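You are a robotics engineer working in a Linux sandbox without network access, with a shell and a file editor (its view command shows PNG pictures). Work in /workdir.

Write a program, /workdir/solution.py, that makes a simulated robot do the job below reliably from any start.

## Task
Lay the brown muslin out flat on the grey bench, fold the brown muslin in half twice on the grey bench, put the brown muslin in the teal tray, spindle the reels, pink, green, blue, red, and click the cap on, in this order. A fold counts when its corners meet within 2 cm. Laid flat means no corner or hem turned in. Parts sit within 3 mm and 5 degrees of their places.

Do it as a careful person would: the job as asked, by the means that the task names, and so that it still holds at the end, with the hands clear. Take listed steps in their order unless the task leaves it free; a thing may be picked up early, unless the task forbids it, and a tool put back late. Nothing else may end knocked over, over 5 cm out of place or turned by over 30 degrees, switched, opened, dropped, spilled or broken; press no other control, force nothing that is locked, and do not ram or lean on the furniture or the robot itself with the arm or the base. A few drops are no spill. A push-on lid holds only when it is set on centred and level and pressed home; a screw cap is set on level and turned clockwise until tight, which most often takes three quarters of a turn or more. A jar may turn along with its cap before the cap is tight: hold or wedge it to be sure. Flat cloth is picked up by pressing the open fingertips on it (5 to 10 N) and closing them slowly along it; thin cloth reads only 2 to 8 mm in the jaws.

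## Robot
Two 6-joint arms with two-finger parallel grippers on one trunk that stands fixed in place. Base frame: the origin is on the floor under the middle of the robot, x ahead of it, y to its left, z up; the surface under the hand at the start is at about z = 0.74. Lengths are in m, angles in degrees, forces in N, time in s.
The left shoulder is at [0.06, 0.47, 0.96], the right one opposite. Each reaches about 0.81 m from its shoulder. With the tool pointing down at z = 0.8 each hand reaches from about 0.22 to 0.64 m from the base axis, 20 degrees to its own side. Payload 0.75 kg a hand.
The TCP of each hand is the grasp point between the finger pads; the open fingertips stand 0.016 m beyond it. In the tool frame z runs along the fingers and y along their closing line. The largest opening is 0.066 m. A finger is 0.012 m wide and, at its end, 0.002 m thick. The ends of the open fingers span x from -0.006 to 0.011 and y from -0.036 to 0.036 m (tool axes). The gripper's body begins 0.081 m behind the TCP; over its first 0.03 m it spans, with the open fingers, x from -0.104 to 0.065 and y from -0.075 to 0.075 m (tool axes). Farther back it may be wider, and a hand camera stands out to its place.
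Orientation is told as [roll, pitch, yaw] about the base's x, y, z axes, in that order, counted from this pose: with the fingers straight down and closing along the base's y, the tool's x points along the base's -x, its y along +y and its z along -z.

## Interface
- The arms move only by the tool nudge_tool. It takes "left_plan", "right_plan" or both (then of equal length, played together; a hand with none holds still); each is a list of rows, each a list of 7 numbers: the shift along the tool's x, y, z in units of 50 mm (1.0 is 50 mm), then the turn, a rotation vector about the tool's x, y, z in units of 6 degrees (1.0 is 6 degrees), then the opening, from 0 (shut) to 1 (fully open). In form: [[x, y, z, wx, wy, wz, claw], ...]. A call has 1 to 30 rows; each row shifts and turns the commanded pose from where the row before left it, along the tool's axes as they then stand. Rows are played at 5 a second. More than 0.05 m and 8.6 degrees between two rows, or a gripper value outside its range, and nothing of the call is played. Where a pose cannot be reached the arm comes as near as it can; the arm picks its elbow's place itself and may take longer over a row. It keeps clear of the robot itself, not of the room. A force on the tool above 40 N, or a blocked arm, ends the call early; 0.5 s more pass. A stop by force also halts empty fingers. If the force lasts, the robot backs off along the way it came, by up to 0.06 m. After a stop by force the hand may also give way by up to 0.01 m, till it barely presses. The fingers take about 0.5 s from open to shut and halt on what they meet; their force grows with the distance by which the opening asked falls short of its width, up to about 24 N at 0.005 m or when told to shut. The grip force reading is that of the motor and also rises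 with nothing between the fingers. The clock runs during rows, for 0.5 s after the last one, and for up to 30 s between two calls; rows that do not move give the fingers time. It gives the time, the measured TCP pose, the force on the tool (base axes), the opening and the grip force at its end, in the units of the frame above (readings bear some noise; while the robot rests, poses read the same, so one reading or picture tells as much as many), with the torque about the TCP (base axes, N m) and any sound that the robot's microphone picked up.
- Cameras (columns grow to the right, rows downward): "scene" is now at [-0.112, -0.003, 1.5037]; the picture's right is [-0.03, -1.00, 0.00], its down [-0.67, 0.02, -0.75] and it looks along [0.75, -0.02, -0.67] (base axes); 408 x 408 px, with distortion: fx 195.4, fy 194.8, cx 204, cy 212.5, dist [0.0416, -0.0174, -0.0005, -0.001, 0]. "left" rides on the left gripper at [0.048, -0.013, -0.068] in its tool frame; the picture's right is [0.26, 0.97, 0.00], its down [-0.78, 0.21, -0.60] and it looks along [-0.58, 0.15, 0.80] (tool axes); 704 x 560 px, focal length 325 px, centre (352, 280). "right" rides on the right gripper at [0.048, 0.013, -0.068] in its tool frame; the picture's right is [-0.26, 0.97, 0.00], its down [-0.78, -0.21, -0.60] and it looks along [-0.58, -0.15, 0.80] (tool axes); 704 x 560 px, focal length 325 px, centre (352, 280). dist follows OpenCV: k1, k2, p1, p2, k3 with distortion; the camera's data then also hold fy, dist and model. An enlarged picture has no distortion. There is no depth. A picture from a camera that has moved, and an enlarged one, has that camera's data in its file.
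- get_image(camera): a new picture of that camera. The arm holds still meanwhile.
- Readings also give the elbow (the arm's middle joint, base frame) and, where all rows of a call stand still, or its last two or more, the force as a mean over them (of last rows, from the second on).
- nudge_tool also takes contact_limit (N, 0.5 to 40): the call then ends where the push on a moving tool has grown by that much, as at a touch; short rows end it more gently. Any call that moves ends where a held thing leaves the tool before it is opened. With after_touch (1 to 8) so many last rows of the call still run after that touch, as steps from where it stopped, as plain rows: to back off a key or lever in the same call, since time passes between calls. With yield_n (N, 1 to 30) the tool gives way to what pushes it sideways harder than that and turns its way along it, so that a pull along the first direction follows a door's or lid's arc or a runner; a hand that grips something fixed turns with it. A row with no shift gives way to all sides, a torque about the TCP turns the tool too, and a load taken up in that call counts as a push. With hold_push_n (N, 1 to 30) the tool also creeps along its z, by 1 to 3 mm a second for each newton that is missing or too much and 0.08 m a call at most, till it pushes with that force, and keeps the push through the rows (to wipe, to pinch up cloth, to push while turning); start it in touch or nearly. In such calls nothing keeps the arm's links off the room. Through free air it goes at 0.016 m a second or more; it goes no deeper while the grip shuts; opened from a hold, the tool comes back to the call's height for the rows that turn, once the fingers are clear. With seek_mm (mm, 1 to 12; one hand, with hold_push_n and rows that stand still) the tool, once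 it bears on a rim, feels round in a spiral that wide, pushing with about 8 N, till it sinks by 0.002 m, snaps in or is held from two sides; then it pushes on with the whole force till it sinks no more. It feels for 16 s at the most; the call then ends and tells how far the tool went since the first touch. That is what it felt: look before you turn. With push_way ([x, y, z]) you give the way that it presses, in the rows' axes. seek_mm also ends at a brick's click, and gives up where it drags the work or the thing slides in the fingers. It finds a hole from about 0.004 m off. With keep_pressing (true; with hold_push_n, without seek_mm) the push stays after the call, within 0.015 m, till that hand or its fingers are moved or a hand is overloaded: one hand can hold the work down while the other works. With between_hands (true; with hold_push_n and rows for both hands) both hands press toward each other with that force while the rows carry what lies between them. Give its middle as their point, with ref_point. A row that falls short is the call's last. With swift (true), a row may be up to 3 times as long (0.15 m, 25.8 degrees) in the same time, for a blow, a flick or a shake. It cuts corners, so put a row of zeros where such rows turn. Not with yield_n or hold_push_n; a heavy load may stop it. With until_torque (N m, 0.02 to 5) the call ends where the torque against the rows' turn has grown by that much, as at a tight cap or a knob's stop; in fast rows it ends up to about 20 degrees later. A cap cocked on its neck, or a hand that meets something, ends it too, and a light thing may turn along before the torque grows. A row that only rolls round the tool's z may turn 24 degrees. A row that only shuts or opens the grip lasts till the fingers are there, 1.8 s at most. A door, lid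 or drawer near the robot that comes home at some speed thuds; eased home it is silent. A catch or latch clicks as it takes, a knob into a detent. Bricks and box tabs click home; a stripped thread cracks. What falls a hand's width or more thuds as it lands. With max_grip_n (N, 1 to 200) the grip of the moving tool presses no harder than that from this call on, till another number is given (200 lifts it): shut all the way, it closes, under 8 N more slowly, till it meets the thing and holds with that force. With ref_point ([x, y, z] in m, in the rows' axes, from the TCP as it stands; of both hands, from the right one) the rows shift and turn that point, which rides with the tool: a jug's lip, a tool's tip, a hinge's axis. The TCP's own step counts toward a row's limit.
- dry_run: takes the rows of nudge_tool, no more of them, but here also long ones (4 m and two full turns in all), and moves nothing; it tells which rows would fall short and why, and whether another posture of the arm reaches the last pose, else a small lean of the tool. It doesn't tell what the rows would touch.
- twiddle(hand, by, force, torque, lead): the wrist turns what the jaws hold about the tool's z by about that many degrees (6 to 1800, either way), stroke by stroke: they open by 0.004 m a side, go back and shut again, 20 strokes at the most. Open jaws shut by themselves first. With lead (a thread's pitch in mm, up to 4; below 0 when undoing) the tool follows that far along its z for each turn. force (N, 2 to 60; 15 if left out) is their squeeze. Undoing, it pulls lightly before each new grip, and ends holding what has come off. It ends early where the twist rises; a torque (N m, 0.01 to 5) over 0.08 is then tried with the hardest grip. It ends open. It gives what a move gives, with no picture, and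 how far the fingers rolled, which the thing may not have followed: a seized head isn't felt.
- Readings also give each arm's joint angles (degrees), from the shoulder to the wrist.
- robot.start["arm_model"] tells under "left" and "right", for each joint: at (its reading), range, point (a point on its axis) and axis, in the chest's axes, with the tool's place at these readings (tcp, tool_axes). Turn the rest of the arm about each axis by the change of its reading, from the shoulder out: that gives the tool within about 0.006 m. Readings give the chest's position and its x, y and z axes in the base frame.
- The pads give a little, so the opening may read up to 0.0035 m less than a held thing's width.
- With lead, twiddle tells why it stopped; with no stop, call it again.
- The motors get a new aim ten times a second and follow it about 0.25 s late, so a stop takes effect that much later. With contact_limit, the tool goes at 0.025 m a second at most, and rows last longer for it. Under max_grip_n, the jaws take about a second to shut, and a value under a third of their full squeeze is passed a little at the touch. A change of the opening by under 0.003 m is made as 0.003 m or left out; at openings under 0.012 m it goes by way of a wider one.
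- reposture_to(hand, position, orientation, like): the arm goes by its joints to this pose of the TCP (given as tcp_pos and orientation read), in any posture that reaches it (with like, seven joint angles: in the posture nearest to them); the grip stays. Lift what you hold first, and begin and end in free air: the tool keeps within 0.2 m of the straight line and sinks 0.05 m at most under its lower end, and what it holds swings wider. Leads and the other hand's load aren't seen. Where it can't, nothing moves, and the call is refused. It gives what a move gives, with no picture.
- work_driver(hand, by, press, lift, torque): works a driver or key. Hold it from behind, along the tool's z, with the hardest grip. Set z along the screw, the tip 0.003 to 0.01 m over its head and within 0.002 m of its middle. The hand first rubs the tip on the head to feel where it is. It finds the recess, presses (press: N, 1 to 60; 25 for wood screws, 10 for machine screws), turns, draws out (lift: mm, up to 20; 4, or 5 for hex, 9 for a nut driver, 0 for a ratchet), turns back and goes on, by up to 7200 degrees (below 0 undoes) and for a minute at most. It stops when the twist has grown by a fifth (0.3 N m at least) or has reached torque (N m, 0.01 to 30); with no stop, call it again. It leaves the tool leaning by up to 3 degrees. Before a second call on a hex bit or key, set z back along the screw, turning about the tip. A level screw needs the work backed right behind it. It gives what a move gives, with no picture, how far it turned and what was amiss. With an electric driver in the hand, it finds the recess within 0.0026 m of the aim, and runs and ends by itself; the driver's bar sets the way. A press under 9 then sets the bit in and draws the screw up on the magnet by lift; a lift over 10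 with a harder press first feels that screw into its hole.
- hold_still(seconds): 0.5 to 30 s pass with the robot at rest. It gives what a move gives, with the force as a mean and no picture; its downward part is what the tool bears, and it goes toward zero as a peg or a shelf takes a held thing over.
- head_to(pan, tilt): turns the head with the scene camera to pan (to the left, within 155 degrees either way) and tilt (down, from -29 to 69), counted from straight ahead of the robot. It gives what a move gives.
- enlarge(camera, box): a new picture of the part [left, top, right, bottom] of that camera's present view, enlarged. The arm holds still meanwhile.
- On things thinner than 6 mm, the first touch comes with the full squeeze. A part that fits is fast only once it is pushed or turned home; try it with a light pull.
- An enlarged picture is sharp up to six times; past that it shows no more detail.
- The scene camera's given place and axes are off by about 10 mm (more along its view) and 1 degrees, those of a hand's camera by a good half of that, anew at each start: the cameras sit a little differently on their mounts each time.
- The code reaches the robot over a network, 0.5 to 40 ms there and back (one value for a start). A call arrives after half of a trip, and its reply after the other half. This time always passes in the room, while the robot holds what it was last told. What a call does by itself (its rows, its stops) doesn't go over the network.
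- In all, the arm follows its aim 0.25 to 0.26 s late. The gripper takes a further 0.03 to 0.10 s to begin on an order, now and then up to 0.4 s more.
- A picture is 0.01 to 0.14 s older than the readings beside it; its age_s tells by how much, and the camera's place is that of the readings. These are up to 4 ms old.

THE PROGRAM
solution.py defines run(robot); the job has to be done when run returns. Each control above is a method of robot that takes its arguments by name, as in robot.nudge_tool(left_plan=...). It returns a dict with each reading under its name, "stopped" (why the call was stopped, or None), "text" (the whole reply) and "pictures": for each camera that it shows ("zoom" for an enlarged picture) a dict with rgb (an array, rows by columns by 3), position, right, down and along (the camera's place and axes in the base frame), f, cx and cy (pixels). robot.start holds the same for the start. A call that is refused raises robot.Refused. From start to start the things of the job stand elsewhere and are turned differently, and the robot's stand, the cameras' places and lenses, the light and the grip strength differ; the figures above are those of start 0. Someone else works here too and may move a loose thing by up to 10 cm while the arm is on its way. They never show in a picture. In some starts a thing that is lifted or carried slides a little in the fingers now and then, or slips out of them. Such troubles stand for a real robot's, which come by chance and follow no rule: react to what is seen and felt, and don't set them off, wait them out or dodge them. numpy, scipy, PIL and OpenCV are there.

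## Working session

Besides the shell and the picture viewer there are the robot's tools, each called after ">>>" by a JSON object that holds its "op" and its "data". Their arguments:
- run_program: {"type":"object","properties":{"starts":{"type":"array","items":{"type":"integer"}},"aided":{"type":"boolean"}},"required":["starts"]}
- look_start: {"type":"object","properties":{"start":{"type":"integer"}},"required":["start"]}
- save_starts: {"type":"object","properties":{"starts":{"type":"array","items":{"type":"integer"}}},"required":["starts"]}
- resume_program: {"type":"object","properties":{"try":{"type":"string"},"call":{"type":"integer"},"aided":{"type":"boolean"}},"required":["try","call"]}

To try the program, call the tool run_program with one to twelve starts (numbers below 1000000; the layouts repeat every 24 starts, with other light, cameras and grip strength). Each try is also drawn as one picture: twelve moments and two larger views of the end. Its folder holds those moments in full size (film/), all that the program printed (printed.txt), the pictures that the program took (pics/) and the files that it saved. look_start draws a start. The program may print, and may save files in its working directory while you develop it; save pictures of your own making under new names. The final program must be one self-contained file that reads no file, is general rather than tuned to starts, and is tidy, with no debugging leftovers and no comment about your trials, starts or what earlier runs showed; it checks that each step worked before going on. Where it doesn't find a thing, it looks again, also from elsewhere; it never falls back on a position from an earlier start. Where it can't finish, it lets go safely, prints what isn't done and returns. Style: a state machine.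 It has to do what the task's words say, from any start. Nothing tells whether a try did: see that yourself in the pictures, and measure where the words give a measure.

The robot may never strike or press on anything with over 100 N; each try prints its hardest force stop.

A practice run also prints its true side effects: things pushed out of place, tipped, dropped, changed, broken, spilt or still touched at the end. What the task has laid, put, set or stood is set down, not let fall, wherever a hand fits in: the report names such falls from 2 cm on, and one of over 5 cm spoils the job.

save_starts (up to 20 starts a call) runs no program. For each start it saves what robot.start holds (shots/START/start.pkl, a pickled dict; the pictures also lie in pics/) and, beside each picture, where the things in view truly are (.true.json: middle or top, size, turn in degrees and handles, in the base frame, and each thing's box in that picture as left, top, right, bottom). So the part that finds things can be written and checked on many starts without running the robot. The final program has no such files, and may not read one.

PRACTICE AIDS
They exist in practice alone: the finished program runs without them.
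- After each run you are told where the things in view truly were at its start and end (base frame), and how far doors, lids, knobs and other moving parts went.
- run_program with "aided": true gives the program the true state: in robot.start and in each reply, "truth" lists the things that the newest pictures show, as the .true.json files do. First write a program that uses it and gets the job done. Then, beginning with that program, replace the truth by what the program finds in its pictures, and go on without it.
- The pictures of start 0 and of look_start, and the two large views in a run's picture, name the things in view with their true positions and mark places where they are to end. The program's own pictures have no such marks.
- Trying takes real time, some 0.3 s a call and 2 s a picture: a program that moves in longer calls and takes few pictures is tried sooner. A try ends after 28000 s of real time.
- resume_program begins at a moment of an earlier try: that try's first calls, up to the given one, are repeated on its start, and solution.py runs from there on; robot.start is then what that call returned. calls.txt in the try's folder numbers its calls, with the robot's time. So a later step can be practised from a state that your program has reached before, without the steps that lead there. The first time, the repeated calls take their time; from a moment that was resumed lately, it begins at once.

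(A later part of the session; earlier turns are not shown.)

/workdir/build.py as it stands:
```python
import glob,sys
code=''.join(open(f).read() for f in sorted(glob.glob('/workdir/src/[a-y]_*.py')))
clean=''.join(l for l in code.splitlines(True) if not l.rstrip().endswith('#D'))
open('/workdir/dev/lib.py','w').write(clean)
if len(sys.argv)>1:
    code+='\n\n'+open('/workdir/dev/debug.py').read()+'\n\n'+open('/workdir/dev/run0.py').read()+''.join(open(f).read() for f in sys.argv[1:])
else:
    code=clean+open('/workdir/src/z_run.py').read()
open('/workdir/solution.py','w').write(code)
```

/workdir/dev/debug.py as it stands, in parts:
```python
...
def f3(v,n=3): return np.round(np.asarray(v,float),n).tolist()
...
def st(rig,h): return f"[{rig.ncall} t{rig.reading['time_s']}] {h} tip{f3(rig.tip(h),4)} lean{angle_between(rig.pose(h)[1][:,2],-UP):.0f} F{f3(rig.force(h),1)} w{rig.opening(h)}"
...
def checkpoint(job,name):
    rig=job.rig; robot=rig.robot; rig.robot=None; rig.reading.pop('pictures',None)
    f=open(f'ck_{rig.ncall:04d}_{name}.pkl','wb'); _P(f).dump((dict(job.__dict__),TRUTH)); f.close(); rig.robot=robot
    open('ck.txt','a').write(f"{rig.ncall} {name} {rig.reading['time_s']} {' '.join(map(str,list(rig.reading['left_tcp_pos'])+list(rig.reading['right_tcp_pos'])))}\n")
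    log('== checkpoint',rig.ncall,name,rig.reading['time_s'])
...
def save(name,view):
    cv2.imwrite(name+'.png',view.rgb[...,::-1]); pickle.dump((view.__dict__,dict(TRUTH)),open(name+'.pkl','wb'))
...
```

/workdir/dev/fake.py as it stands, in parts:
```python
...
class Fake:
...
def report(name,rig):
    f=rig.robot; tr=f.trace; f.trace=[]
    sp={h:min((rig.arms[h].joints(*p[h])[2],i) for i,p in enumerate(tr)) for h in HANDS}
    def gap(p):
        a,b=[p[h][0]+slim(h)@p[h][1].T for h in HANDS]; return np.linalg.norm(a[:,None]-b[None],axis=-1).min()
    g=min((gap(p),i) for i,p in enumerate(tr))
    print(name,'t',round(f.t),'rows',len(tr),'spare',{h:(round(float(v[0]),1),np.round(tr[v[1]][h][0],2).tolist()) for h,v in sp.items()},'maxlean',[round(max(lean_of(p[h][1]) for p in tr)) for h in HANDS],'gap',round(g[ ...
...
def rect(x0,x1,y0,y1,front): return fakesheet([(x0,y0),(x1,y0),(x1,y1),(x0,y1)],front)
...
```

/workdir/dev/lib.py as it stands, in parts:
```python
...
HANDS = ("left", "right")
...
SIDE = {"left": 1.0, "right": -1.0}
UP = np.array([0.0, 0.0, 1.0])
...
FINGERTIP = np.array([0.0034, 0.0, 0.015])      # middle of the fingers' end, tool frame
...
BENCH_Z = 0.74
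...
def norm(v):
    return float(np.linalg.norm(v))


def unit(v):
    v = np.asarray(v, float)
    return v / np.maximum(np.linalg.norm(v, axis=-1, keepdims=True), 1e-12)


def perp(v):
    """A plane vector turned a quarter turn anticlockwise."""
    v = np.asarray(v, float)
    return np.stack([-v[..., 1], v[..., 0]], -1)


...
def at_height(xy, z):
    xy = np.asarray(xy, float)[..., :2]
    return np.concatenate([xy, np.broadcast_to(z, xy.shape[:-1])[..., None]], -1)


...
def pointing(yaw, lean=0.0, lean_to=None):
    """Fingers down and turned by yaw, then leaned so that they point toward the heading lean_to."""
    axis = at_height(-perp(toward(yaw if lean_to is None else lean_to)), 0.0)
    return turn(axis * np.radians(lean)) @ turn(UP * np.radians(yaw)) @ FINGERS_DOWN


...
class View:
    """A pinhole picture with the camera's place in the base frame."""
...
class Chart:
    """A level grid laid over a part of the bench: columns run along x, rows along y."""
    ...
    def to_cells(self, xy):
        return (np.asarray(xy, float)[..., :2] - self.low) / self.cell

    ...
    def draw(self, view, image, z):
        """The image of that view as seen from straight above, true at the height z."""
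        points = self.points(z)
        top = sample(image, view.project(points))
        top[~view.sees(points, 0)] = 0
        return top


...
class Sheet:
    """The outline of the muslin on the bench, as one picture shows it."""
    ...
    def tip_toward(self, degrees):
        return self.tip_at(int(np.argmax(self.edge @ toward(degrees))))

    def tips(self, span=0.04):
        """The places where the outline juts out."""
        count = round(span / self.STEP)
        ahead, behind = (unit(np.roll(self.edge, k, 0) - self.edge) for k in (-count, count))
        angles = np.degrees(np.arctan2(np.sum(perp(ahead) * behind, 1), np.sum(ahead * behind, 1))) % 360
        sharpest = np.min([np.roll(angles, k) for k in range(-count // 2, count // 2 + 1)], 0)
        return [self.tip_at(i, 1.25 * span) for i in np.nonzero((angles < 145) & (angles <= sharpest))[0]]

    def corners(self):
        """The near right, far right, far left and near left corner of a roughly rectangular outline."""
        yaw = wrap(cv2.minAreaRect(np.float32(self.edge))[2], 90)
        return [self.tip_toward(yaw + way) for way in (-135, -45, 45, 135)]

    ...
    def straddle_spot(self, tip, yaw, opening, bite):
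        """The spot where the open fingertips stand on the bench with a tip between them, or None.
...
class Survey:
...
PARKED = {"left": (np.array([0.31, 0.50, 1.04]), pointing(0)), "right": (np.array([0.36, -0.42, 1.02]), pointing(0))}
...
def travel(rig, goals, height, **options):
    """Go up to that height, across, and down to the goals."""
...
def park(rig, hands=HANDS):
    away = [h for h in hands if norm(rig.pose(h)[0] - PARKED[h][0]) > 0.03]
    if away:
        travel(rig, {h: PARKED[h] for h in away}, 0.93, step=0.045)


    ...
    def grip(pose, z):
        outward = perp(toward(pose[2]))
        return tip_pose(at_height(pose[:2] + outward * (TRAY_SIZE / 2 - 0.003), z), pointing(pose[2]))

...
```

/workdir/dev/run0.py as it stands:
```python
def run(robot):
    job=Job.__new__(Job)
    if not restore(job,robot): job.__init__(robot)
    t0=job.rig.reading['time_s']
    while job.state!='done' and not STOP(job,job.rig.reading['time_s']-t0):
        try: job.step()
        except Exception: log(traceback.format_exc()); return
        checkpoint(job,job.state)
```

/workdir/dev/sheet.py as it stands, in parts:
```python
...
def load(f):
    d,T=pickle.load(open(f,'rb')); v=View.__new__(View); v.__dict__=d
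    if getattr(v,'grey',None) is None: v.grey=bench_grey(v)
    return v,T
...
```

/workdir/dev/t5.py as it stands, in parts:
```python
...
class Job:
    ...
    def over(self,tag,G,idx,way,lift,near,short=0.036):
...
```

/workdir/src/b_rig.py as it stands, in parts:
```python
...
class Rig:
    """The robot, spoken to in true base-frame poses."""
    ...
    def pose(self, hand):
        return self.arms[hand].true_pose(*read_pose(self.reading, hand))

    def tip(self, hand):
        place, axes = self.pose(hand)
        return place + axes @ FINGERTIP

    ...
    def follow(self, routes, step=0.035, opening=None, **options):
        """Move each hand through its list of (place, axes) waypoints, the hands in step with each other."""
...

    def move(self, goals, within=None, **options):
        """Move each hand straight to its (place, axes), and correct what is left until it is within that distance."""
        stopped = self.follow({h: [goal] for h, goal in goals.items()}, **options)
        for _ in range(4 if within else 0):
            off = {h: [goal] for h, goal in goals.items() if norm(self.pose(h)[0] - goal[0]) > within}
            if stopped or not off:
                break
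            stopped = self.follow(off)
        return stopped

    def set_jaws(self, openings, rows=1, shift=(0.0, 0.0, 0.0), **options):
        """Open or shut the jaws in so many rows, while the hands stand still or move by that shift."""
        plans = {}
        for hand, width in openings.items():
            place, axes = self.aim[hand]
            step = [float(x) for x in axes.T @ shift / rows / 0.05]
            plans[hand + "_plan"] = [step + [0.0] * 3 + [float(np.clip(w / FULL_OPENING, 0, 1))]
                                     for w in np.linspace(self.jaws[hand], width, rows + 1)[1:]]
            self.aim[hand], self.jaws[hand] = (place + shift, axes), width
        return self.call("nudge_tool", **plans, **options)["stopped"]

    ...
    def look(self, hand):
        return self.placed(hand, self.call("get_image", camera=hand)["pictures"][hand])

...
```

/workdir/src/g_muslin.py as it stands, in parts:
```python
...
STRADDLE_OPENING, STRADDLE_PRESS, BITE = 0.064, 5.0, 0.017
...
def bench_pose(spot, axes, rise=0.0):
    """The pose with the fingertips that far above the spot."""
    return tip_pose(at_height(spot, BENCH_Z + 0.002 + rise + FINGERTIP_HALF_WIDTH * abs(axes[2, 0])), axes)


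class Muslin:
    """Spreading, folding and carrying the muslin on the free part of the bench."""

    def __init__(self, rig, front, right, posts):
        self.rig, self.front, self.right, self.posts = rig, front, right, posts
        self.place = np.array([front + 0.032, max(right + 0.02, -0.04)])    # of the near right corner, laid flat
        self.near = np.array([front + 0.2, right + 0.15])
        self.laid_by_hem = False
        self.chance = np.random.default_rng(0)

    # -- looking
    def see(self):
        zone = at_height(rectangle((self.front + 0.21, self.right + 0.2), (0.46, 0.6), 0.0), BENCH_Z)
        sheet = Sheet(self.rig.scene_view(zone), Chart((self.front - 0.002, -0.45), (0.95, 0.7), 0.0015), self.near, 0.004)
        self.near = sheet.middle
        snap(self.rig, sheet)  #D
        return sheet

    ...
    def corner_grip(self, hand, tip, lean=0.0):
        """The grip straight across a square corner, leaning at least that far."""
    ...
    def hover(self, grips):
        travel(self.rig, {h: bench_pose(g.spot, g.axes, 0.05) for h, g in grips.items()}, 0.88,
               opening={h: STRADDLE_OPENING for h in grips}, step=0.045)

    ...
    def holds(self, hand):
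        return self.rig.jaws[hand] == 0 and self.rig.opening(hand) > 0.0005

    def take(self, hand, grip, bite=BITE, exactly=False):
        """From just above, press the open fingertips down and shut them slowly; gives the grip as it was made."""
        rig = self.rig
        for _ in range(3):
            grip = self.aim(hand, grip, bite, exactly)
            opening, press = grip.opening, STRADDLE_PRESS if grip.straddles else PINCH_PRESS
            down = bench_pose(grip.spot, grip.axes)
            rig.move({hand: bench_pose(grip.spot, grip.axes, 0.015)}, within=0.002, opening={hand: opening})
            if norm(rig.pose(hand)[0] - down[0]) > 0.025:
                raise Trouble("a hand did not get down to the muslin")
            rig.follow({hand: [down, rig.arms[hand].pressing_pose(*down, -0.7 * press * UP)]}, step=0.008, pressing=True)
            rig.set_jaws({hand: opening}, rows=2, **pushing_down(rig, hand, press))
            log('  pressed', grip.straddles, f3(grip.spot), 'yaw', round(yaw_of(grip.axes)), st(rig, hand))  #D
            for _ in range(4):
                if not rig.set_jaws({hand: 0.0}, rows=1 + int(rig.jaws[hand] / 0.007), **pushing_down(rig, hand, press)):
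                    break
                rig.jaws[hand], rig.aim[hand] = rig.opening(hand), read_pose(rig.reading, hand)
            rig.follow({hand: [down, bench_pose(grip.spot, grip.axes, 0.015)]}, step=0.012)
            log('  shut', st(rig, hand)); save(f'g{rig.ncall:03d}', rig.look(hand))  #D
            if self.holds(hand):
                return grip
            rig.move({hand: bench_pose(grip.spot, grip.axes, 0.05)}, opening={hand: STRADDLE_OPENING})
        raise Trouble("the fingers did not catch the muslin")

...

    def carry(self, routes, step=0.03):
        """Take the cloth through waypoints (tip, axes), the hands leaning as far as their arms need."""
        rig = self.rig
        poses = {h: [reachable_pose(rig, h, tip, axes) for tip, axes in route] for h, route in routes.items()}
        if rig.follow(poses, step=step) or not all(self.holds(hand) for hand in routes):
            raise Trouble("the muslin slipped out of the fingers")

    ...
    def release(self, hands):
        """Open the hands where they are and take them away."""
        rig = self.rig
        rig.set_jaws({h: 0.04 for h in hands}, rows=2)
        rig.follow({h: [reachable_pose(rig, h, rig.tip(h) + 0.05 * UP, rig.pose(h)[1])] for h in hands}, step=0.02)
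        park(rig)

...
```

>>> {"op": "resume_program", "data": {"try": "045_start14", "call": 163, "aided": true}}

```text
start 14: the program ran to its end; ended at 272 s after 3 calls; force stops 0; side effects: ck tray was pushed out of place; picture: runs/047_start14/film.png
truly, at the start (base frame, m): brown muslin middle [0.536, 0.073, 0.763], its own corners [[0.502, 0.062, 0.741], [0.557, -0.037, 0.756], [0.5, 0.121, 0.789], [0.489, 0.205, 0.746]], 18% lying open; grey bench top [0.68, 0.035, 0.74], turned -90.0 degrees; tray top [0.434, 0.324, 0.745], turned -90.0 degrees; pink lace reel middle [0.422, -0.282, 0.76], turned -176.0 degrees; green lace reel middle [0.311, -0.159, 0.756], turned -144.0 degrees; blue lace reel middle [0.392, -0.385, 0.756], turned -86.0 degrees; red lace reel middle [0.314, -0.298, 0.758], turned -81.0 degrees; wooden end cap middle [0.47, -0.183, 0.757], turned -60.0 degrees; small project board middle [0.47, -0.27, 0.744], turned -90.0 degrees; reel spindle middle [0.56, -0.245, 0.805], turned -90.0 degrees; teal tray middle [0.434, 0.324, 0.755], turned -90.0 degrees
truly, at the end (base frame, m): brown muslin middle [0.504, 0.107, 0.742], its own corners [[0.361, -0.026, 0.745], [0.375, -0.038, 0.744], [0.702, 0.1, 0.741], [0.697, 0.084, 0.741]], 51% lying open; grey bench top [0.68, 0.035, 0.74], turned -90.0 degrees; tray top [0.418, 0.573, 0.745], turned -89.0 degrees; pink lace reel middle [0.422, -0.282, 0.76], turned -176.0 degrees; green lace reel middle [0.311, -0.159, 0.756], turned -144.0 degrees; blue lace reel middle [0.392, -0.385, 0.756], turned -86.0 degrees; red lace reel middle [0.314, -0.298, 0.758], turned -81.0 degrees; wooden end cap middle [0.47, -0.183, 0.757], turned -60.0 degrees;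 small project board middle [0.47, -0.27, 0.744], turned -90.0 degrees; reel spindle middle [0.56, -0.245, 0.805], turned -90.0 degrees
```

```bash
cd /workdir; cat runs/04[67]_start14/log.txt | grep -v '^      \['; ./m 5 380 runs/04[67]_start14/s[12][0-9]*.png runs/046_start14/g*.png
```

```text
restore /workdir/runs/045_start14/ck_0163_folded.pkl 0.0004
experiment 0
s164 share 0.51 (0.372,-0.037 a97 c4.5 b5.3) (0.701,0.090 a100 c5.1 b7.2) (0.659,0.236 a95 c3.6 b1.7) (0.309,0.123 a93 c0.4 b2.2)
     true [[0.362, -0.025, 0.745], [0.377, -0.037, 0.744], [0.703, 0.101, 0.741], [0.698, 0.085, 0.741]] open 0.51 top 0.763
Traceback (most recent call last):
  File "<string>", line 9, in run
  File "solution.py", line 1614, in drape
    m,rig=job.muslin,job.rig; span,width=near_grips(job); u=toward(20); axes=pair(20,5)
                                         ~~~~~~~~~~^^^^^
  File "solution.py", line 1609, in near_grips
    for h in HANDS[::-1]: spots[h]=m.take(h,Grip(0,c[h],spots[h],axes[h],0.064,True),bite,True).spot
                                   ~~~~~~^^^^^^^^^^^^^^^^^^^^^^^^^^^^^^^^^^^^^^^^^^^^^^^^^^^^^^
  File "solution.py", line 1188, in take
    grip = self.aim(hand, grip, bite, exactly)
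  File "solution.py", line 1178, in aim
    raise Trouble("the muslin is not where it was seen")
<run_path>.Trouble: the muslin is not where it was seen

== checkpoint 166 spread 272.0
restore /workdir/runs/045_start14/ck_0163_folded.pkl 0.0004
experiment 1
s164 share 0.51 (0.371,-0.037 a96 c4.6 b6.0) (0.700,0.089 a101 c5.2 b6.6) (0.659,0.236 a95 c3.5 b1.5) (0.310,0.123 a93 c0.3 b1.7)
     true [[0.362, -0.025, 0.745], [0.377, -0.037, 0.744], [0.703, 0.101, 0.741], [0.698, 0.085, 0.741]] open 0.51 top 0.763
Traceback (most recent call last):
  File "<string>", line 9, in run
  File "solution.py", line 1627, in roll
    m,rig=job.muslin,job.rig; span,width=near_grips(job); y=m.right+0.14; span-=0.006
                                         ~~~~~~~~~~^^^^^
  File "solution.py", line 1609, in near_grips
    for h in HANDS[::-1]: spots[h]=m.take(h,Grip(0,c[h],spots[h],axes[h],0.064,True),bite,True).spot
                                   ~~~~~~^^^^^^^^^^^^^^^^^^^^^^^^^^^^^^^^^^^^^^^^^^^^^^^^^^^^^^
  File "solution.py", line 1188, in take
    grip = self.aim(hand, grip, bite, exactly)
  File "solution.py", line 1178, in aim
    raise Trouble("the muslin is not where it was seen")
<run_path>.Trouble: the muslin is not where it was seen

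== checkpoint 166 spread 272.0
```

View /workdir/view/a.png

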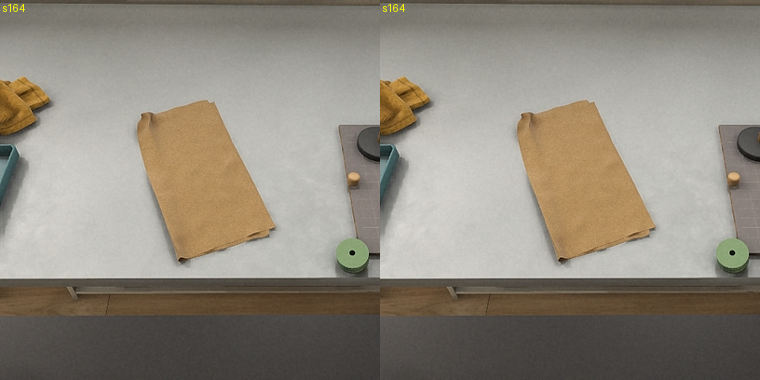

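```bash
cd /workdir; cat dev/sheet.py; cat > /tmp/h.py <<'EOF'
import sys; sys.path.insert(0,'/workdir/dev')
from sheet import *
d,T=pickle.load(open(sys.argv[1],'rb')); v=View.__new__(View); v.__dict__=d
spot=np.array(eval(sys.argv[2])); ch=Chart(np.maximum(spot-0.075,[0.28,-9]),spot+0.075,0.0007)
sh=Sheet(v,ch,spot,0.0006)
top=ch.draw(v,v.rgb,BENCH_Z+0.002).copy()
for p in ch.to_cells(sh.edge): cv2.circle(top,tuple(np.round(p).astype(int)),0,(255,0,0),-1)
for t in sh.tips(0.024): print(t, [sh.straddle_spot(t,float(sys.argv[3]),0.064,b) for b in (0.022,0.019,0.016)])
cv2.imwrite('/tmp/top.png',cv2.resize(top[...,::-1],None,fx=2.6,fy=2.6))
EOF
python /tmp/h.py runs/046_start14/h166.pkl 0.382,-0.017 77; ./m 2 560 runs/046_start14/h166.png /tmp/top.png
```

```text
import sys,pickle; sys.path.insert(0,'/workdir/dev')
from lib import *
def load(f):
    d,T=pickle.load(open(f,'rb')); v=View.__new__(View); v.__dict__=d
    if getattr(v,'grey',None) is None: v.grey=bench_grey(v)
    return v,T
def show(t): return f"({t.corner[0]:.3f},{t.corner[1]:.3f} a{t.angle:.0f} c{t.crooked*1000:.1f} b{t.blunt*1000:.1f}{' SQ' if is_square(t) else ''})"
if __name__=='__main__':
  for k,f in enumerate(sys.argv[1:]):
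    v,T=load(f); front=T['small project board']['centre'][0]-0.19
    sh=Sheet(v,Chart((front-0.002,-0.45),(0.95,0.7),0.0015),np.array([0.45,0.05]),0.004); im=sh.chart.draw(v,v.rgb,0.742).copy()
    for u in sh.chart.to_cells(sh.edge): im[int(round(u[1])),int(round(u[0]))]=(0,255,0)
    for t in sh.tips():
        u=sh.chart.to_cells(t.point).astype(int); cv2.circle(im,tuple(u),4,(255,0,0),1)
        p=sh.straddle_spot(t,heading(t.inward),0.064,0.017)
        if p is not None: cv2.line(im,*[tuple(sh.chart.to_cells(p+s*0.032*perp(t.inward)).astype(int)) for s in (1,-1)],(255,0,255),1)
    for c in T['brown muslin']['own_corners']: cv2.circle(im,tuple(sh.chart.to_cells(np.array(c)).astype(int)),2,(0,0,255),-1)
    a,b=sh.chart.to_cells(np.array([[front,-0.2],[front+0.45,0.45]])).astype(int)
    im=np.ascontiguousarray(im[a[1]:b[1],a[0]:b[0]].transpose(1,0,2)[::-1,::-1,::-1]); cv2.putText(im,f.split('/')[-2][4:]+' '+f.split('/')[-1][:-4],(60,12),0,0.45,(0,0,0))
    cv2.imwrite(f'/tmp/sh{k:02d}.png',im)
    if '-q' not in sys.argv[0]: print(f,round(sh.share,2),*[show(t) for t in sh.corners()]); print('    ',T['brown muslin']['own_corners'])
Tip(index=np.int64(0), point=array([ 0.3833, -0.0339]), inward=array([0.09609626, 0.99537205]), angle=127.81891713382771, crooked=np.float64(0.0004089540042640257), blunt=np.float64(0.0006439011510343417), corner=array([ 0.3836432 , -0.03444481])) [None, None, array([ 0.38116485, -0.02314402])]
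Tip(index=np.int64(39), point=array([ 0.4565316 , -0.00855613]), inward=array([-0.80568451,  0.59234489]), angle=107.35282768356649, crooked=np.float64(0.0002589463089271376), blunt=np.float64(0.0010092973408765294), corner=array([ 0.4575    , -0.00884053])) [array([ 0.43700692, -0.0019959 ]), None, None]
Tip(index=np.int64(73), point=array([0.45662425, 0.0585    ]), inward=array([-0.70710678, -0.70710678]), angle=90.0, crooked=np.float64(1.665334536937736e-16), blunt=np.float64(0.0008757514606493322), corner=array([0.4575, 0.0585])) [array([0.43473695, 0.04815852]), array([0.4354118 , 0.05108163]), array([0.43537452, 0.05314284])]
Tip(index=np.int64(135), point=array([0.33270501, 0.05830501]), inward=array([ 0.81760781, -0.57577554]), angle=70.30792348621823, crooked=np.float64(0.0001536622090923451), blunt=np.float64(0.0007915727243238353), corner=array([0.33193783, 0.0585    ])) [array([0.35279145, 0.04750987]), array([0.35297912, 0.05054546]), array([0.35294183, 0.05260667])]
Tip(index=np.int64(175), point=array([ 0.3570344, -0.0172516]), inward=array([0.8049069 , 0.59340111]), angle=135.93447047519606, crooked=np.float64(0.000442377151976128), blunt=np.float64(0.00108594850051675), corner=array([ 0.3573594 , -0.01828778])) [array([ 0.37715937, -0.0167663 ]), array([ 0.37745889, -0.01991436]), None]
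```

View /workdir/view/a.png

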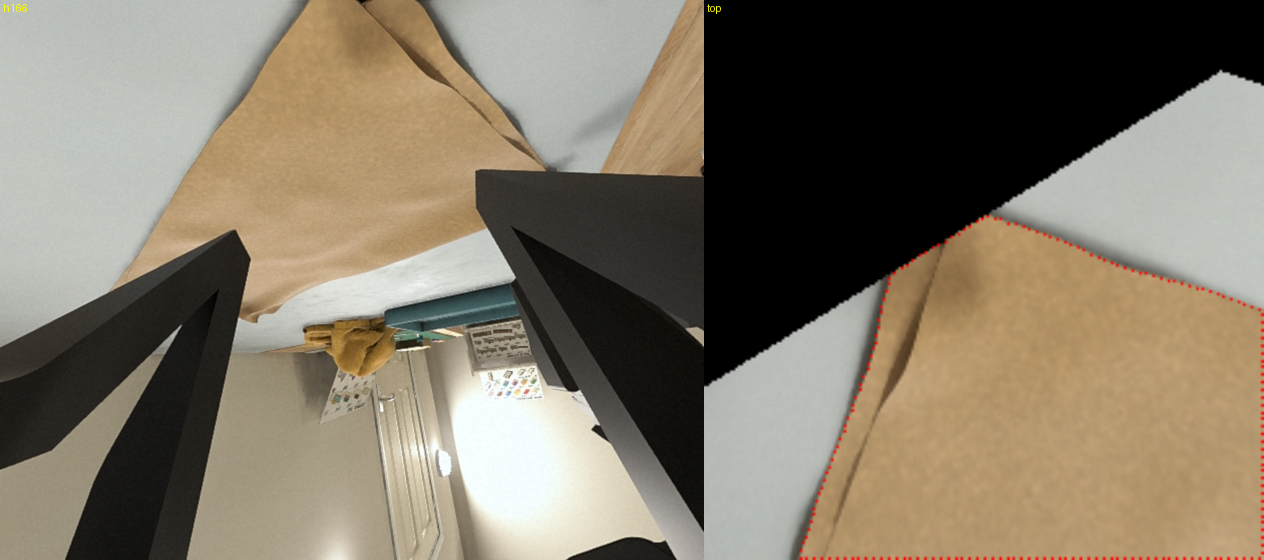

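```bash
cd /workdir; python - <<'EOF'
s=open('src/g_muslin.py').read()
s=s.replace("""        travel(self.rig, {h: bench_pose(g.spot, g.axes, 0.05) for h, g in grips.items()}, 0.88,
""","""        travel(self.rig, {h: hover_pose(g) for h, g in grips.items()}, 0.86,
""")
s=s.replace("rig.move({hand: bench_pose(grip.spot, grip.axes, 0.05)}, opening={hand: STRADDLE_OPENING})","rig.move({hand: hover_pose(grip)}, opening={hand: STRADDLE_OPENING})")
s=s.replace('''

class Muslin:''','''

def hover_pose(grip):
    """The pose from which the hand's camera sees the spot of the grip."""
    return bench_pose(grip.spot - 0.04 * grip.axes[:2, 2], grip.axes, 0.05)


class Muslin:''')
s=s.replace('''    def carry(self, routes, step=0.03):''','''    def carry(self, routes, step=0.03, within=None):''')
s=s.replace('''        if rig.follow(poses, step=step) or not all(self.holds(hand) for hand in routes):
''','''        stopped = rig.follow(poses, step=step) or rig.correct({h: route[-1] for h, route in poses.items()}, within)
        if stopped or not all(self.holds(hand) for hand in routes):
''')
open('src/g_muslin.py','w').write(s)
s=open('src/b_rig.py').read()
a=s.index("    def move(self"); b=s.index("    def set_jaws")
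s=s[:a]+'''    def move(self, goals, within=None, **options):
        """Move each hand straight to its (place, axes)."""
        return self.follow({h: [goal] for h, goal in goals.items()}, **options) or self.correct(goals, within)

    def correct(self, goals, within):
        """Make up for what is left of a motion, until the fingertips are within that distance of their goals."""
        for _ in range(4 if within else 0):
            off = {h: [(p, a)] for h, (p, a) in goals.items() if norm(self.tip(h) - p - a @ FINGERTIP) > within}
            stopped = self.follow(off) if off else None
            if stopped or not off:
                return stopped
        return None

'''+s[b:]
open('src/b_rig.py','w').write(s)
EOF
cat > dev/t15.py <<'EOF'
exec(open('/workdir/dev/t9.py').read())
def looks(job):
    rig=job.rig; sh=job.muslin.see(); [save(f'o{rig.ncall:03d}{h}', rig.look(h)) for h in HANDS]; return sh
def near(job,leans):
    m,rig=job.muslin,job.rig; nr,fr,fl,nl=m.see().corners(); tips={'left':nl,'right':nr}
    grips={h:m.corner_grip(h,t,leans[h]) for h,t in tips.items()}; m.hover(grips)
    return {h:m.take(h,g,0.018,True) for h,g in grips.items()}
def drape(job,low=0.016):
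    m,rig=job.muslin,job.rig; g=near(job,{'left':0,'right':0}); span=0.318; y=m.right+0.22; axes={h:pointing(-SIDE[h]*45) for h in HANDS}
    at=lambda h,d,up:(np.array([m.front+d,y+SIDE[h]*span/2,BENCH_Z+up]),axes[h])
    m.carry({h:[at(h,0.03,0.1),at(h,0.03,0.25),at(h,0.02,0.37),at(h,0.0,0.37)] for h in HANDS},step=0.035,within=0.004); m.see()
    m.carry({h:[at(h,0.01,0.335),at(h,0.07,0.315),at(h,0.13,0.285),at(h,0.2,0.23),at(h,0.255,0.18)] for h in HANDS},step=0.03,within=0.004)
    sh=looks(job); r,l=sh.tip_toward(-135).corner,sh.tip_toward(135).corner; across=unit(l-r); way=-perp(across)
    c=(r+l)/2+0.015*way; goal={h:c+SIDE[h]*span/2*across for h in HANDS}; here={h:rig.tip(h)[:2] for h in HANDS}
    route=lambda pts:{h:[(at_height(here[h]+t*(goal[h]-here[h]),BENCH_Z+up),axes[h]) for t,up in pts] for h in HANDS}
    m.carry(route(((0.25,0.165),(0.5,0.13),(0.75,0.085))),step=0.018); looks(job)
    m.carry(route(((0.92,0.04),(1,low))),step=0.015,within=0.003)
    log(f3(goal['left']),f3(goal['right']),st(rig,'left'),st(rig,'right')); looks(job)
    m.release(HANDS); m.see(); checkpoint(job,'fold')
def roll(job,spring=0.022,low=0.03):
    m,rig=job.muslin,job.rig; g=near(job,{'left':20,'right':28}); span=0.314; y=m.right+0.22
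    mid={h:pointing(SIDE[h]*10,30,-SIDE[h]*80) for h in HANDS}; over={h:pointing(SIDE[h]*70,47,-SIDE[h]*115) for h in HANDS}
    at=lambda h,d,up,axes:(np.array([m.front+d,y+SIDE[h]*span/2,BENCH_Z+up]),axes[h])
    m.carry({h:[at(h,0.03,0.1,{h:pointing(-SIDE[h]*35,15) for h in HANDS}),at(h,0.01,0.18,mid),at(h,0.0,0.2,over)] for h in HANDS},step=0.02,within=0.004)
    sh=looks(job); T=tcorners(rig); T=T[np.argsort(T[:,2])[:2]]; r,l=T[np.argsort(T[:,1])][:,:2]; across=unit(l-r); way=-perp(across)
    c=(r+l)/2-spring*way; goal={h:c+SIDE[h]*span/2*across for h in HANDS}
    m.carry({h:[(at_height(rig.tip(h)[:2]+t*(goal[h]-rig.tip(h)[:2]),BENCH_Z+up),over[h]) for t,up in ((0.25,0.16),(0.5,0.11),(0.75,0.065),(0.9,0.042),(1,low))] for h in HANDS},step=0.018,within=0.003)
    log(f3(goal['left']),f3(goal['right']),st(rig,'left'),st(rig,'right')); looks(job)
    rig.set_jaws({h:0.04 for h in HANDS},rows=2)
    rig.follow({h:[(rig.pose(h)[0]-0.03*rig.pose(h)[1][:,2]+0.02*UP,rig.pose(h)[1]),(rig.pose(h)[0]+0.12*UP+[0,SIDE[h]*0.05,0],pointing(SIDE[h]*30))] for h in HANDS},step=0.025); park(rig); m.see(); checkpoint(job,'fold')
EXPERIMENTS=[drape,roll]
EOF
cat > /tmp/fk.py <<'EOF'
import sys; sys.path.insert(0,'/workdir/dev')
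from fake import *
log=lambda *a:None; st=lambda *a:''; f3=lambda *a:''; save=checkpoint=lambda *a:None
for f in ('t15',): exec(open(f'/workdir/dev/{f}.py').read().split('\n',1)[1])
class J: pass
for front,right in ((0.28,-0.1),(0.23,-0.05)):
    job=J(); rig=job.rig=Rig(Fake(14)); rig.move(PARKED); rig.robot.trace=[]; rig.look=lambda h:None; rig.ncall=0
    m=job.muslin=Muslin(rig,front,right,[]); x,y=m.place; m.aim=lambda h,g,b,e:g
    m.see=lambda:rect(x,x+0.352,y-0.04,y+0.312,front)
    tcorners=lambda rig:np.array([[front+0.21,right+0.04,0.74],[front+0.21,right+0.39,0.74]])
    for f in (drape,roll):
        try: f(job)
        except Trouble as e: print(e); rig.move(PARKED)
        report(f.__name__,rig)
EOF
export OMP_NUM_THREADS=1; python build.py dev/t15.py; python /tmp/fk.py; rm -f dev/exp/*
```

```text
drape t 36 rows 116 spare {'left': (7.7, [0.32, 0.4, 1.0]), 'right': (0.5, [0.35, -0.04, 1.07])} maxlean [1, 21] gap 0.124 57
roll t 33 rows 126 spare {'left': (-6.2, [0.32, 0.26, 0.76]), 'right': (0.7, [0.32, -0.07, 0.76])} maxlean [47, 47] gap 0.145 60
drape t 36 rows 118 spare {'left': (0.3, [0.23, 0.33, 1.13]), 'right': (1.3, [0.25, 0.01, 1.13])} maxlean [0, 21] gap 0.124 57
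roll t 34 rows 128 spare {'left': (-64.0, [0.27, 0.27, 0.76]), 'right': (2.5, [0.27, -0.06, 0.76])} maxlean [47, 47] gap 0.146 61
```

```bash
cd /workdir; sed -i "s/{'left':20,'right':28}/{'left':12,'right':28}/" dev/t15.py; python build.py dev/t15.py; rm -f dev/exp/*
```

```text
(no output)
```

>>> {"op": "resume_program", "data": {"try": "014_start14", "call": 136, "aided": true}}

```text
start 14: the program ran to its end; ended at 270 s after 42 calls; force stops 0; side effects: ck tray was pushed out of place; picture: runs/048_start14/film.png
truly, at the start (base frame, m): brown muslin middle [0.536, 0.073, 0.763], its own corners [[0.502, 0.062, 0.741], [0.557, -0.037, 0.756], [0.5, 0.121, 0.789], [0.489, 0.205, 0.746]], 18% lying open; grey bench top [0.68, 0.035, 0.74], turned -90.0 degrees; tray top [0.434, 0.324, 0.745], turned -90.0 degrees; pink lace reel middle [0.422, -0.282, 0.76], turned -176.0 degrees; green lace reel middle [0.311, -0.159, 0.756], turned -144.0 degrees; blue lace reel middle [0.392, -0.385, 0.756], turned -86.0 degrees; red lace reel middle [0.314, -0.298, 0.758], turned -81.0 degrees; wooden end cap middle [0.47, -0.183, 0.757], turned -60.0 degrees; small project board middle [0.47, -0.27, 0.744], turned -90.0 degrees; reel spindle middle [0.56, -0.245, 0.805], turned -90.0 degrees; teal tray middle [0.434, 0.324, 0.755], turned -90.0 degrees
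truly, at the end (base frame, m): brown muslin middle [0.432, 0.12, 0.744], its own corners [[0.353, -0.048, 0.75], [0.34, -0.055, 0.741], [0.348, 0.299, 0.743], [0.354, 0.289, 0.76]], 51% lying open; grey bench top [0.68, 0.035, 0.74], turned -90.0 degrees; tray top [0.418, 0.573, 0.745], turned -89.0 degrees; pink lace reel middle [0.422, -0.282, 0.76], turned -176.0 degrees; green lace reel middle [0.311, -0.159, 0.756], turned -144.0 degrees; blue lace reel middle [0.392, -0.385, 0.756], turned -86.0 degrees; red lace reel middle [0.314, -0.298, 0.758], turned -81.0 degrees; wooden end cap middle [0.47, -0.183, 0.757], turned -60.0 degrees; teal tray middle [0.418, 0.573, 0.755], turned -89.0 degrees; small project board middle [0.47, -0.27, 0.744], turned -90.0 degrees; reel spindle middle [0.56, -0.245, 0.805], turned -90.0 degrees; yellow t-shirt middle [0.643, 0.549, 0.772], its own corners (two of the hem, then the upper outer ends) [[0.564, 0.545, 0.741], [0.636, 0.553, 0.741], [0.692, 0.451, 0.741], [0.588, 0.626, 0.741]], the middle of its top edge [0.727, 0.527, 0.745], 20% lying open
```

>>> {"op": "resume_program", "data": {"try": "014_start14", "call": 136, "aided": true}}

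```text
start 14: the program ran to its end; ended at 235 s after 11 calls; force stops 0; side effects: ck tray was pushed out of place; ck muslin is still touched; picture: runs/049_start14/film.png
truly, at the start (base frame, m): brown muslin middle [0.536, 0.073, 0.763], its own corners [[0.502, 0.062, 0.741], [0.557, -0.037, 0.756], [0.5, 0.121, 0.789], [0.489, 0.205, 0.746]], 18% lying open; grey bench top [0.68, 0.035, 0.74], turned -90.0 degrees; tray top [0.434, 0.324, 0.745], turned -90.0 degrees; pink lace reel middle [0.422, -0.282, 0.76], turned -176.0 degrees; green lace reel middle [0.311, -0.159, 0.756], turned -144.0 degrees; blue lace reel middle [0.392, -0.385, 0.756], turned -86.0 degrees; red lace reel middle [0.314, -0.298, 0.758], turned -81.0 degrees; wooden end cap middle [0.47, -0.183, 0.757], turned -60.0 degrees; small project board middle [0.47, -0.27, 0.744], turned -90.0 degrees; reel spindle middle [0.56, -0.245, 0.805], turned -90.0 degrees; teal tray middle [0.434, 0.324, 0.755], turned -90.0 degrees
truly, at the end (base frame, m): brown muslin middle [0.462, 0.086, 0.742], its own corners [[0.294, -0.09, 0.741], [0.646, -0.085, 0.741], [0.622, 0.272, 0.741], [0.303, 0.238, 0.772]], 95% lying open; grey bench top [0.68, 0.035, 0.74], turned -90.0 degrees; tray top [0.418, 0.573, 0.745], turned -89.0 degrees; pink lace reel middle [0.422, -0.282, 0.76], turned -176.0 degrees; green lace reel middle [0.311, -0.159, 0.756], turned -144.0 degrees; red lace reel middle [0.314, -0.298, 0.758], turned -81.0 degrees; wooden end cap middle [0.47, -0.183, 0.757], turned -60.0 degrees; small project board middle [0.47, -0.27, 0.744], turned -90.0 degrees; reel spindle middle [0.56, -0.245, 0.805], turned -90.0 degrees; teal tray middle [0.418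, 0.573, 0.755], turned -89.0 degrees
```

```bash
cd /workdir; cat runs/04[89]_start14/log.txt | grep -v '^      \['; ./m 4 470 runs/04[89]_start14/s1[4-9]*.png
```

```text
restore /workdir/runs/015_start14/ck_0136_end.pkl 0.0002
experiment 0
s137 share 0.98 (0.297,-0.091 a84 c1.9 b4.4) (0.646,-0.088 a95 c0.7 b1.0) (0.633,0.266 a91 c0.6 b1.9) (0.294,0.252 a86 c2.5 b3.9)
     true [[0.302, -0.092, 0.741], [0.651, -0.092, 0.741], [0.637, 0.265, 0.741], [0.292, 0.254, 0.752]] open 0.96 top 0.752
  pressed True [0.306, 0.239] yaw -45 [146 t232.5] left tip[0.3082, 0.2389, 0.743] lean1 F[1.2, -0.5, 4.4] w0.0539
  shut [148 t235.9] left tip[0.307, 0.2405, 0.7524] lean1 F[1.2, -0.6, -2.5] w0.0012
  pressed True [0.305, -0.075] yaw 46 [153 t239.6] right tip[0.3034, -0.0783, 0.7429] lean0 F[0.5, -2.5, 6.9] w0.0534
  shut [155 t249.0] right tip[0.3009, -0.0787, 0.7476] lean1 F[0.8, 2.1, -3.3] w0.0016
s159 share 1.59 (0.328,-0.039 a113 c3.2 b5.8) (0.709,-0.084 a77 c6.4 b14.3) (0.774,0.570 a39 c6.0 b0.4) (0.310,0.335 a121 c1.0 b0.4)
     true [[0.277, -0.043, 1.121], [0.311, -0.04, 0.785], [0.276, 0.31, 0.799], [0.278, 0.286, 1.126]] open 0.11 top 1.134
s162 share 1.29 (0.341,-0.053 a91 c1.0 b1.5) (0.742,-0.053 a131 c5.4 b1.7) (0.729,0.337 a352 c2.9 b24.4) (0.346,0.300 a88 c0.7 b3.4)
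     true [[0.53, -0.046, 0.928], [0.341, -0.054, 0.741], [0.346, 0.3, 0.742], [0.534, 0.285, 0.933]] open 0.62 top 0.941
s166 share 0.5 (0.340,-0.052 a89 c0.9 b1.8) (0.456,-0.052 a204 c7.1 b2.5) (0.518,0.374 a9 c8.7 b39.2) (0.350,0.300 a91 c0.6 b2.5)
     true [[0.399, -0.041, 0.82], [0.342, -0.054, 0.741], [0.349, 0.3, 0.742], [0.407, 0.287, 0.833]] open 0.52 top 0.841
[0.36, 0.282] [0.356, -0.036] [171 t263.8] left tip[0.3599, 0.2822, 0.7561] lean0 F[0.5, -0.7, 1.2] w0.0011 [171 t263.8] right tip[0.3556, -0.0357, 0.7584] lean0 F[-1.6, -2.9, 1.2] w0.0016
s172 share 0.4 (0.341,-0.055 a79 c6.7 b4.2) (0.513,0.011 a121 c4.3 b3.5) (0.506,0.299 a133 c3.7 b1.3) (0.351,0.378 a14 c7.9 b78.2)
     true [[0.353, -0.039, 0.769], [0.342, -0.054, 0.741], [0.349, 0.3, 0.742], [0.357, 0.286, 0.769]] open 0.5 top 0.777
s178 share 0.52 (0.343,-0.052 a93 c0.6 b1.1) (0.519,-0.056 a90 c1.1 b0.4) (0.516,0.299 a97 c1.3 b0.4) (0.349,0.299 a92 c0.9 b1.7)
     true [[0.355, -0.047, 0.75], [0.342, -0.054, 0.741], [0.349, 0.3, 0.743], [0.355, 0.29, 0.76]] open 0.51 top 0.765
== checkpoint 178 fold 269.6
== checkpoint 178 spread 269.6
restore /workdir/runs/015_start14/ck_0136_end.pkl 0.0002
experiment 1
s137 share 0.98 (0.297,-0.090 a84 c2.0 b4.3) (0.646,-0.088 a95 c0.6 b0.8) (0.633,0.266 a91 c0.6 b2.0) (0.294,0.252 a85 c2.5 b3.9)
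     true [[0.302, -0.092, 0.741], [0.651, -0.092, 0.741], [0.637, 0.265, 0.741], [0.292, 0.254, 0.752]] open 0.96 top 0.752
  pressed True [0.306, 0.238] yaw -45 [143 t230.2] left tip[0.3076, 0.2364, 0.7441] lean12 F[-1.7, 2.4, 11.3] w0.064
  shut [145 t234.8] left tip[0.3063, 0.2381, 0.7531] lean12 F[0.9, 0.3, -3.4] w0.0021
Traceback (most recent call last):
  File "<string>", line 9, in run
  File "solution.py", line 1629, in roll
    m,rig=job.muslin,job.rig; g=near(job,{'left':12,'right':28}); span=0.314; y=m.right+0.22
                                ~~~~^^^^^^^^^^^^^^^^^^^^^^^^^^^^
  File "solution.py", line 1615, in near
    return {h:m.take(h,g,0.018,True) for h,g in grips.items()}
              ~~~~~~^^^^^^^^^^^^^^^^
  File "solution.py", line 1196, in take
    grip = self.aim(hand, grip, bite, exactly)
  File "solution.py", line 1186, in aim
    raise Trouble("the muslin is not where it was seen")
<run_path>.Trouble: the muslin is not where it was seen

== checkpoint 147 spread 234.8
```

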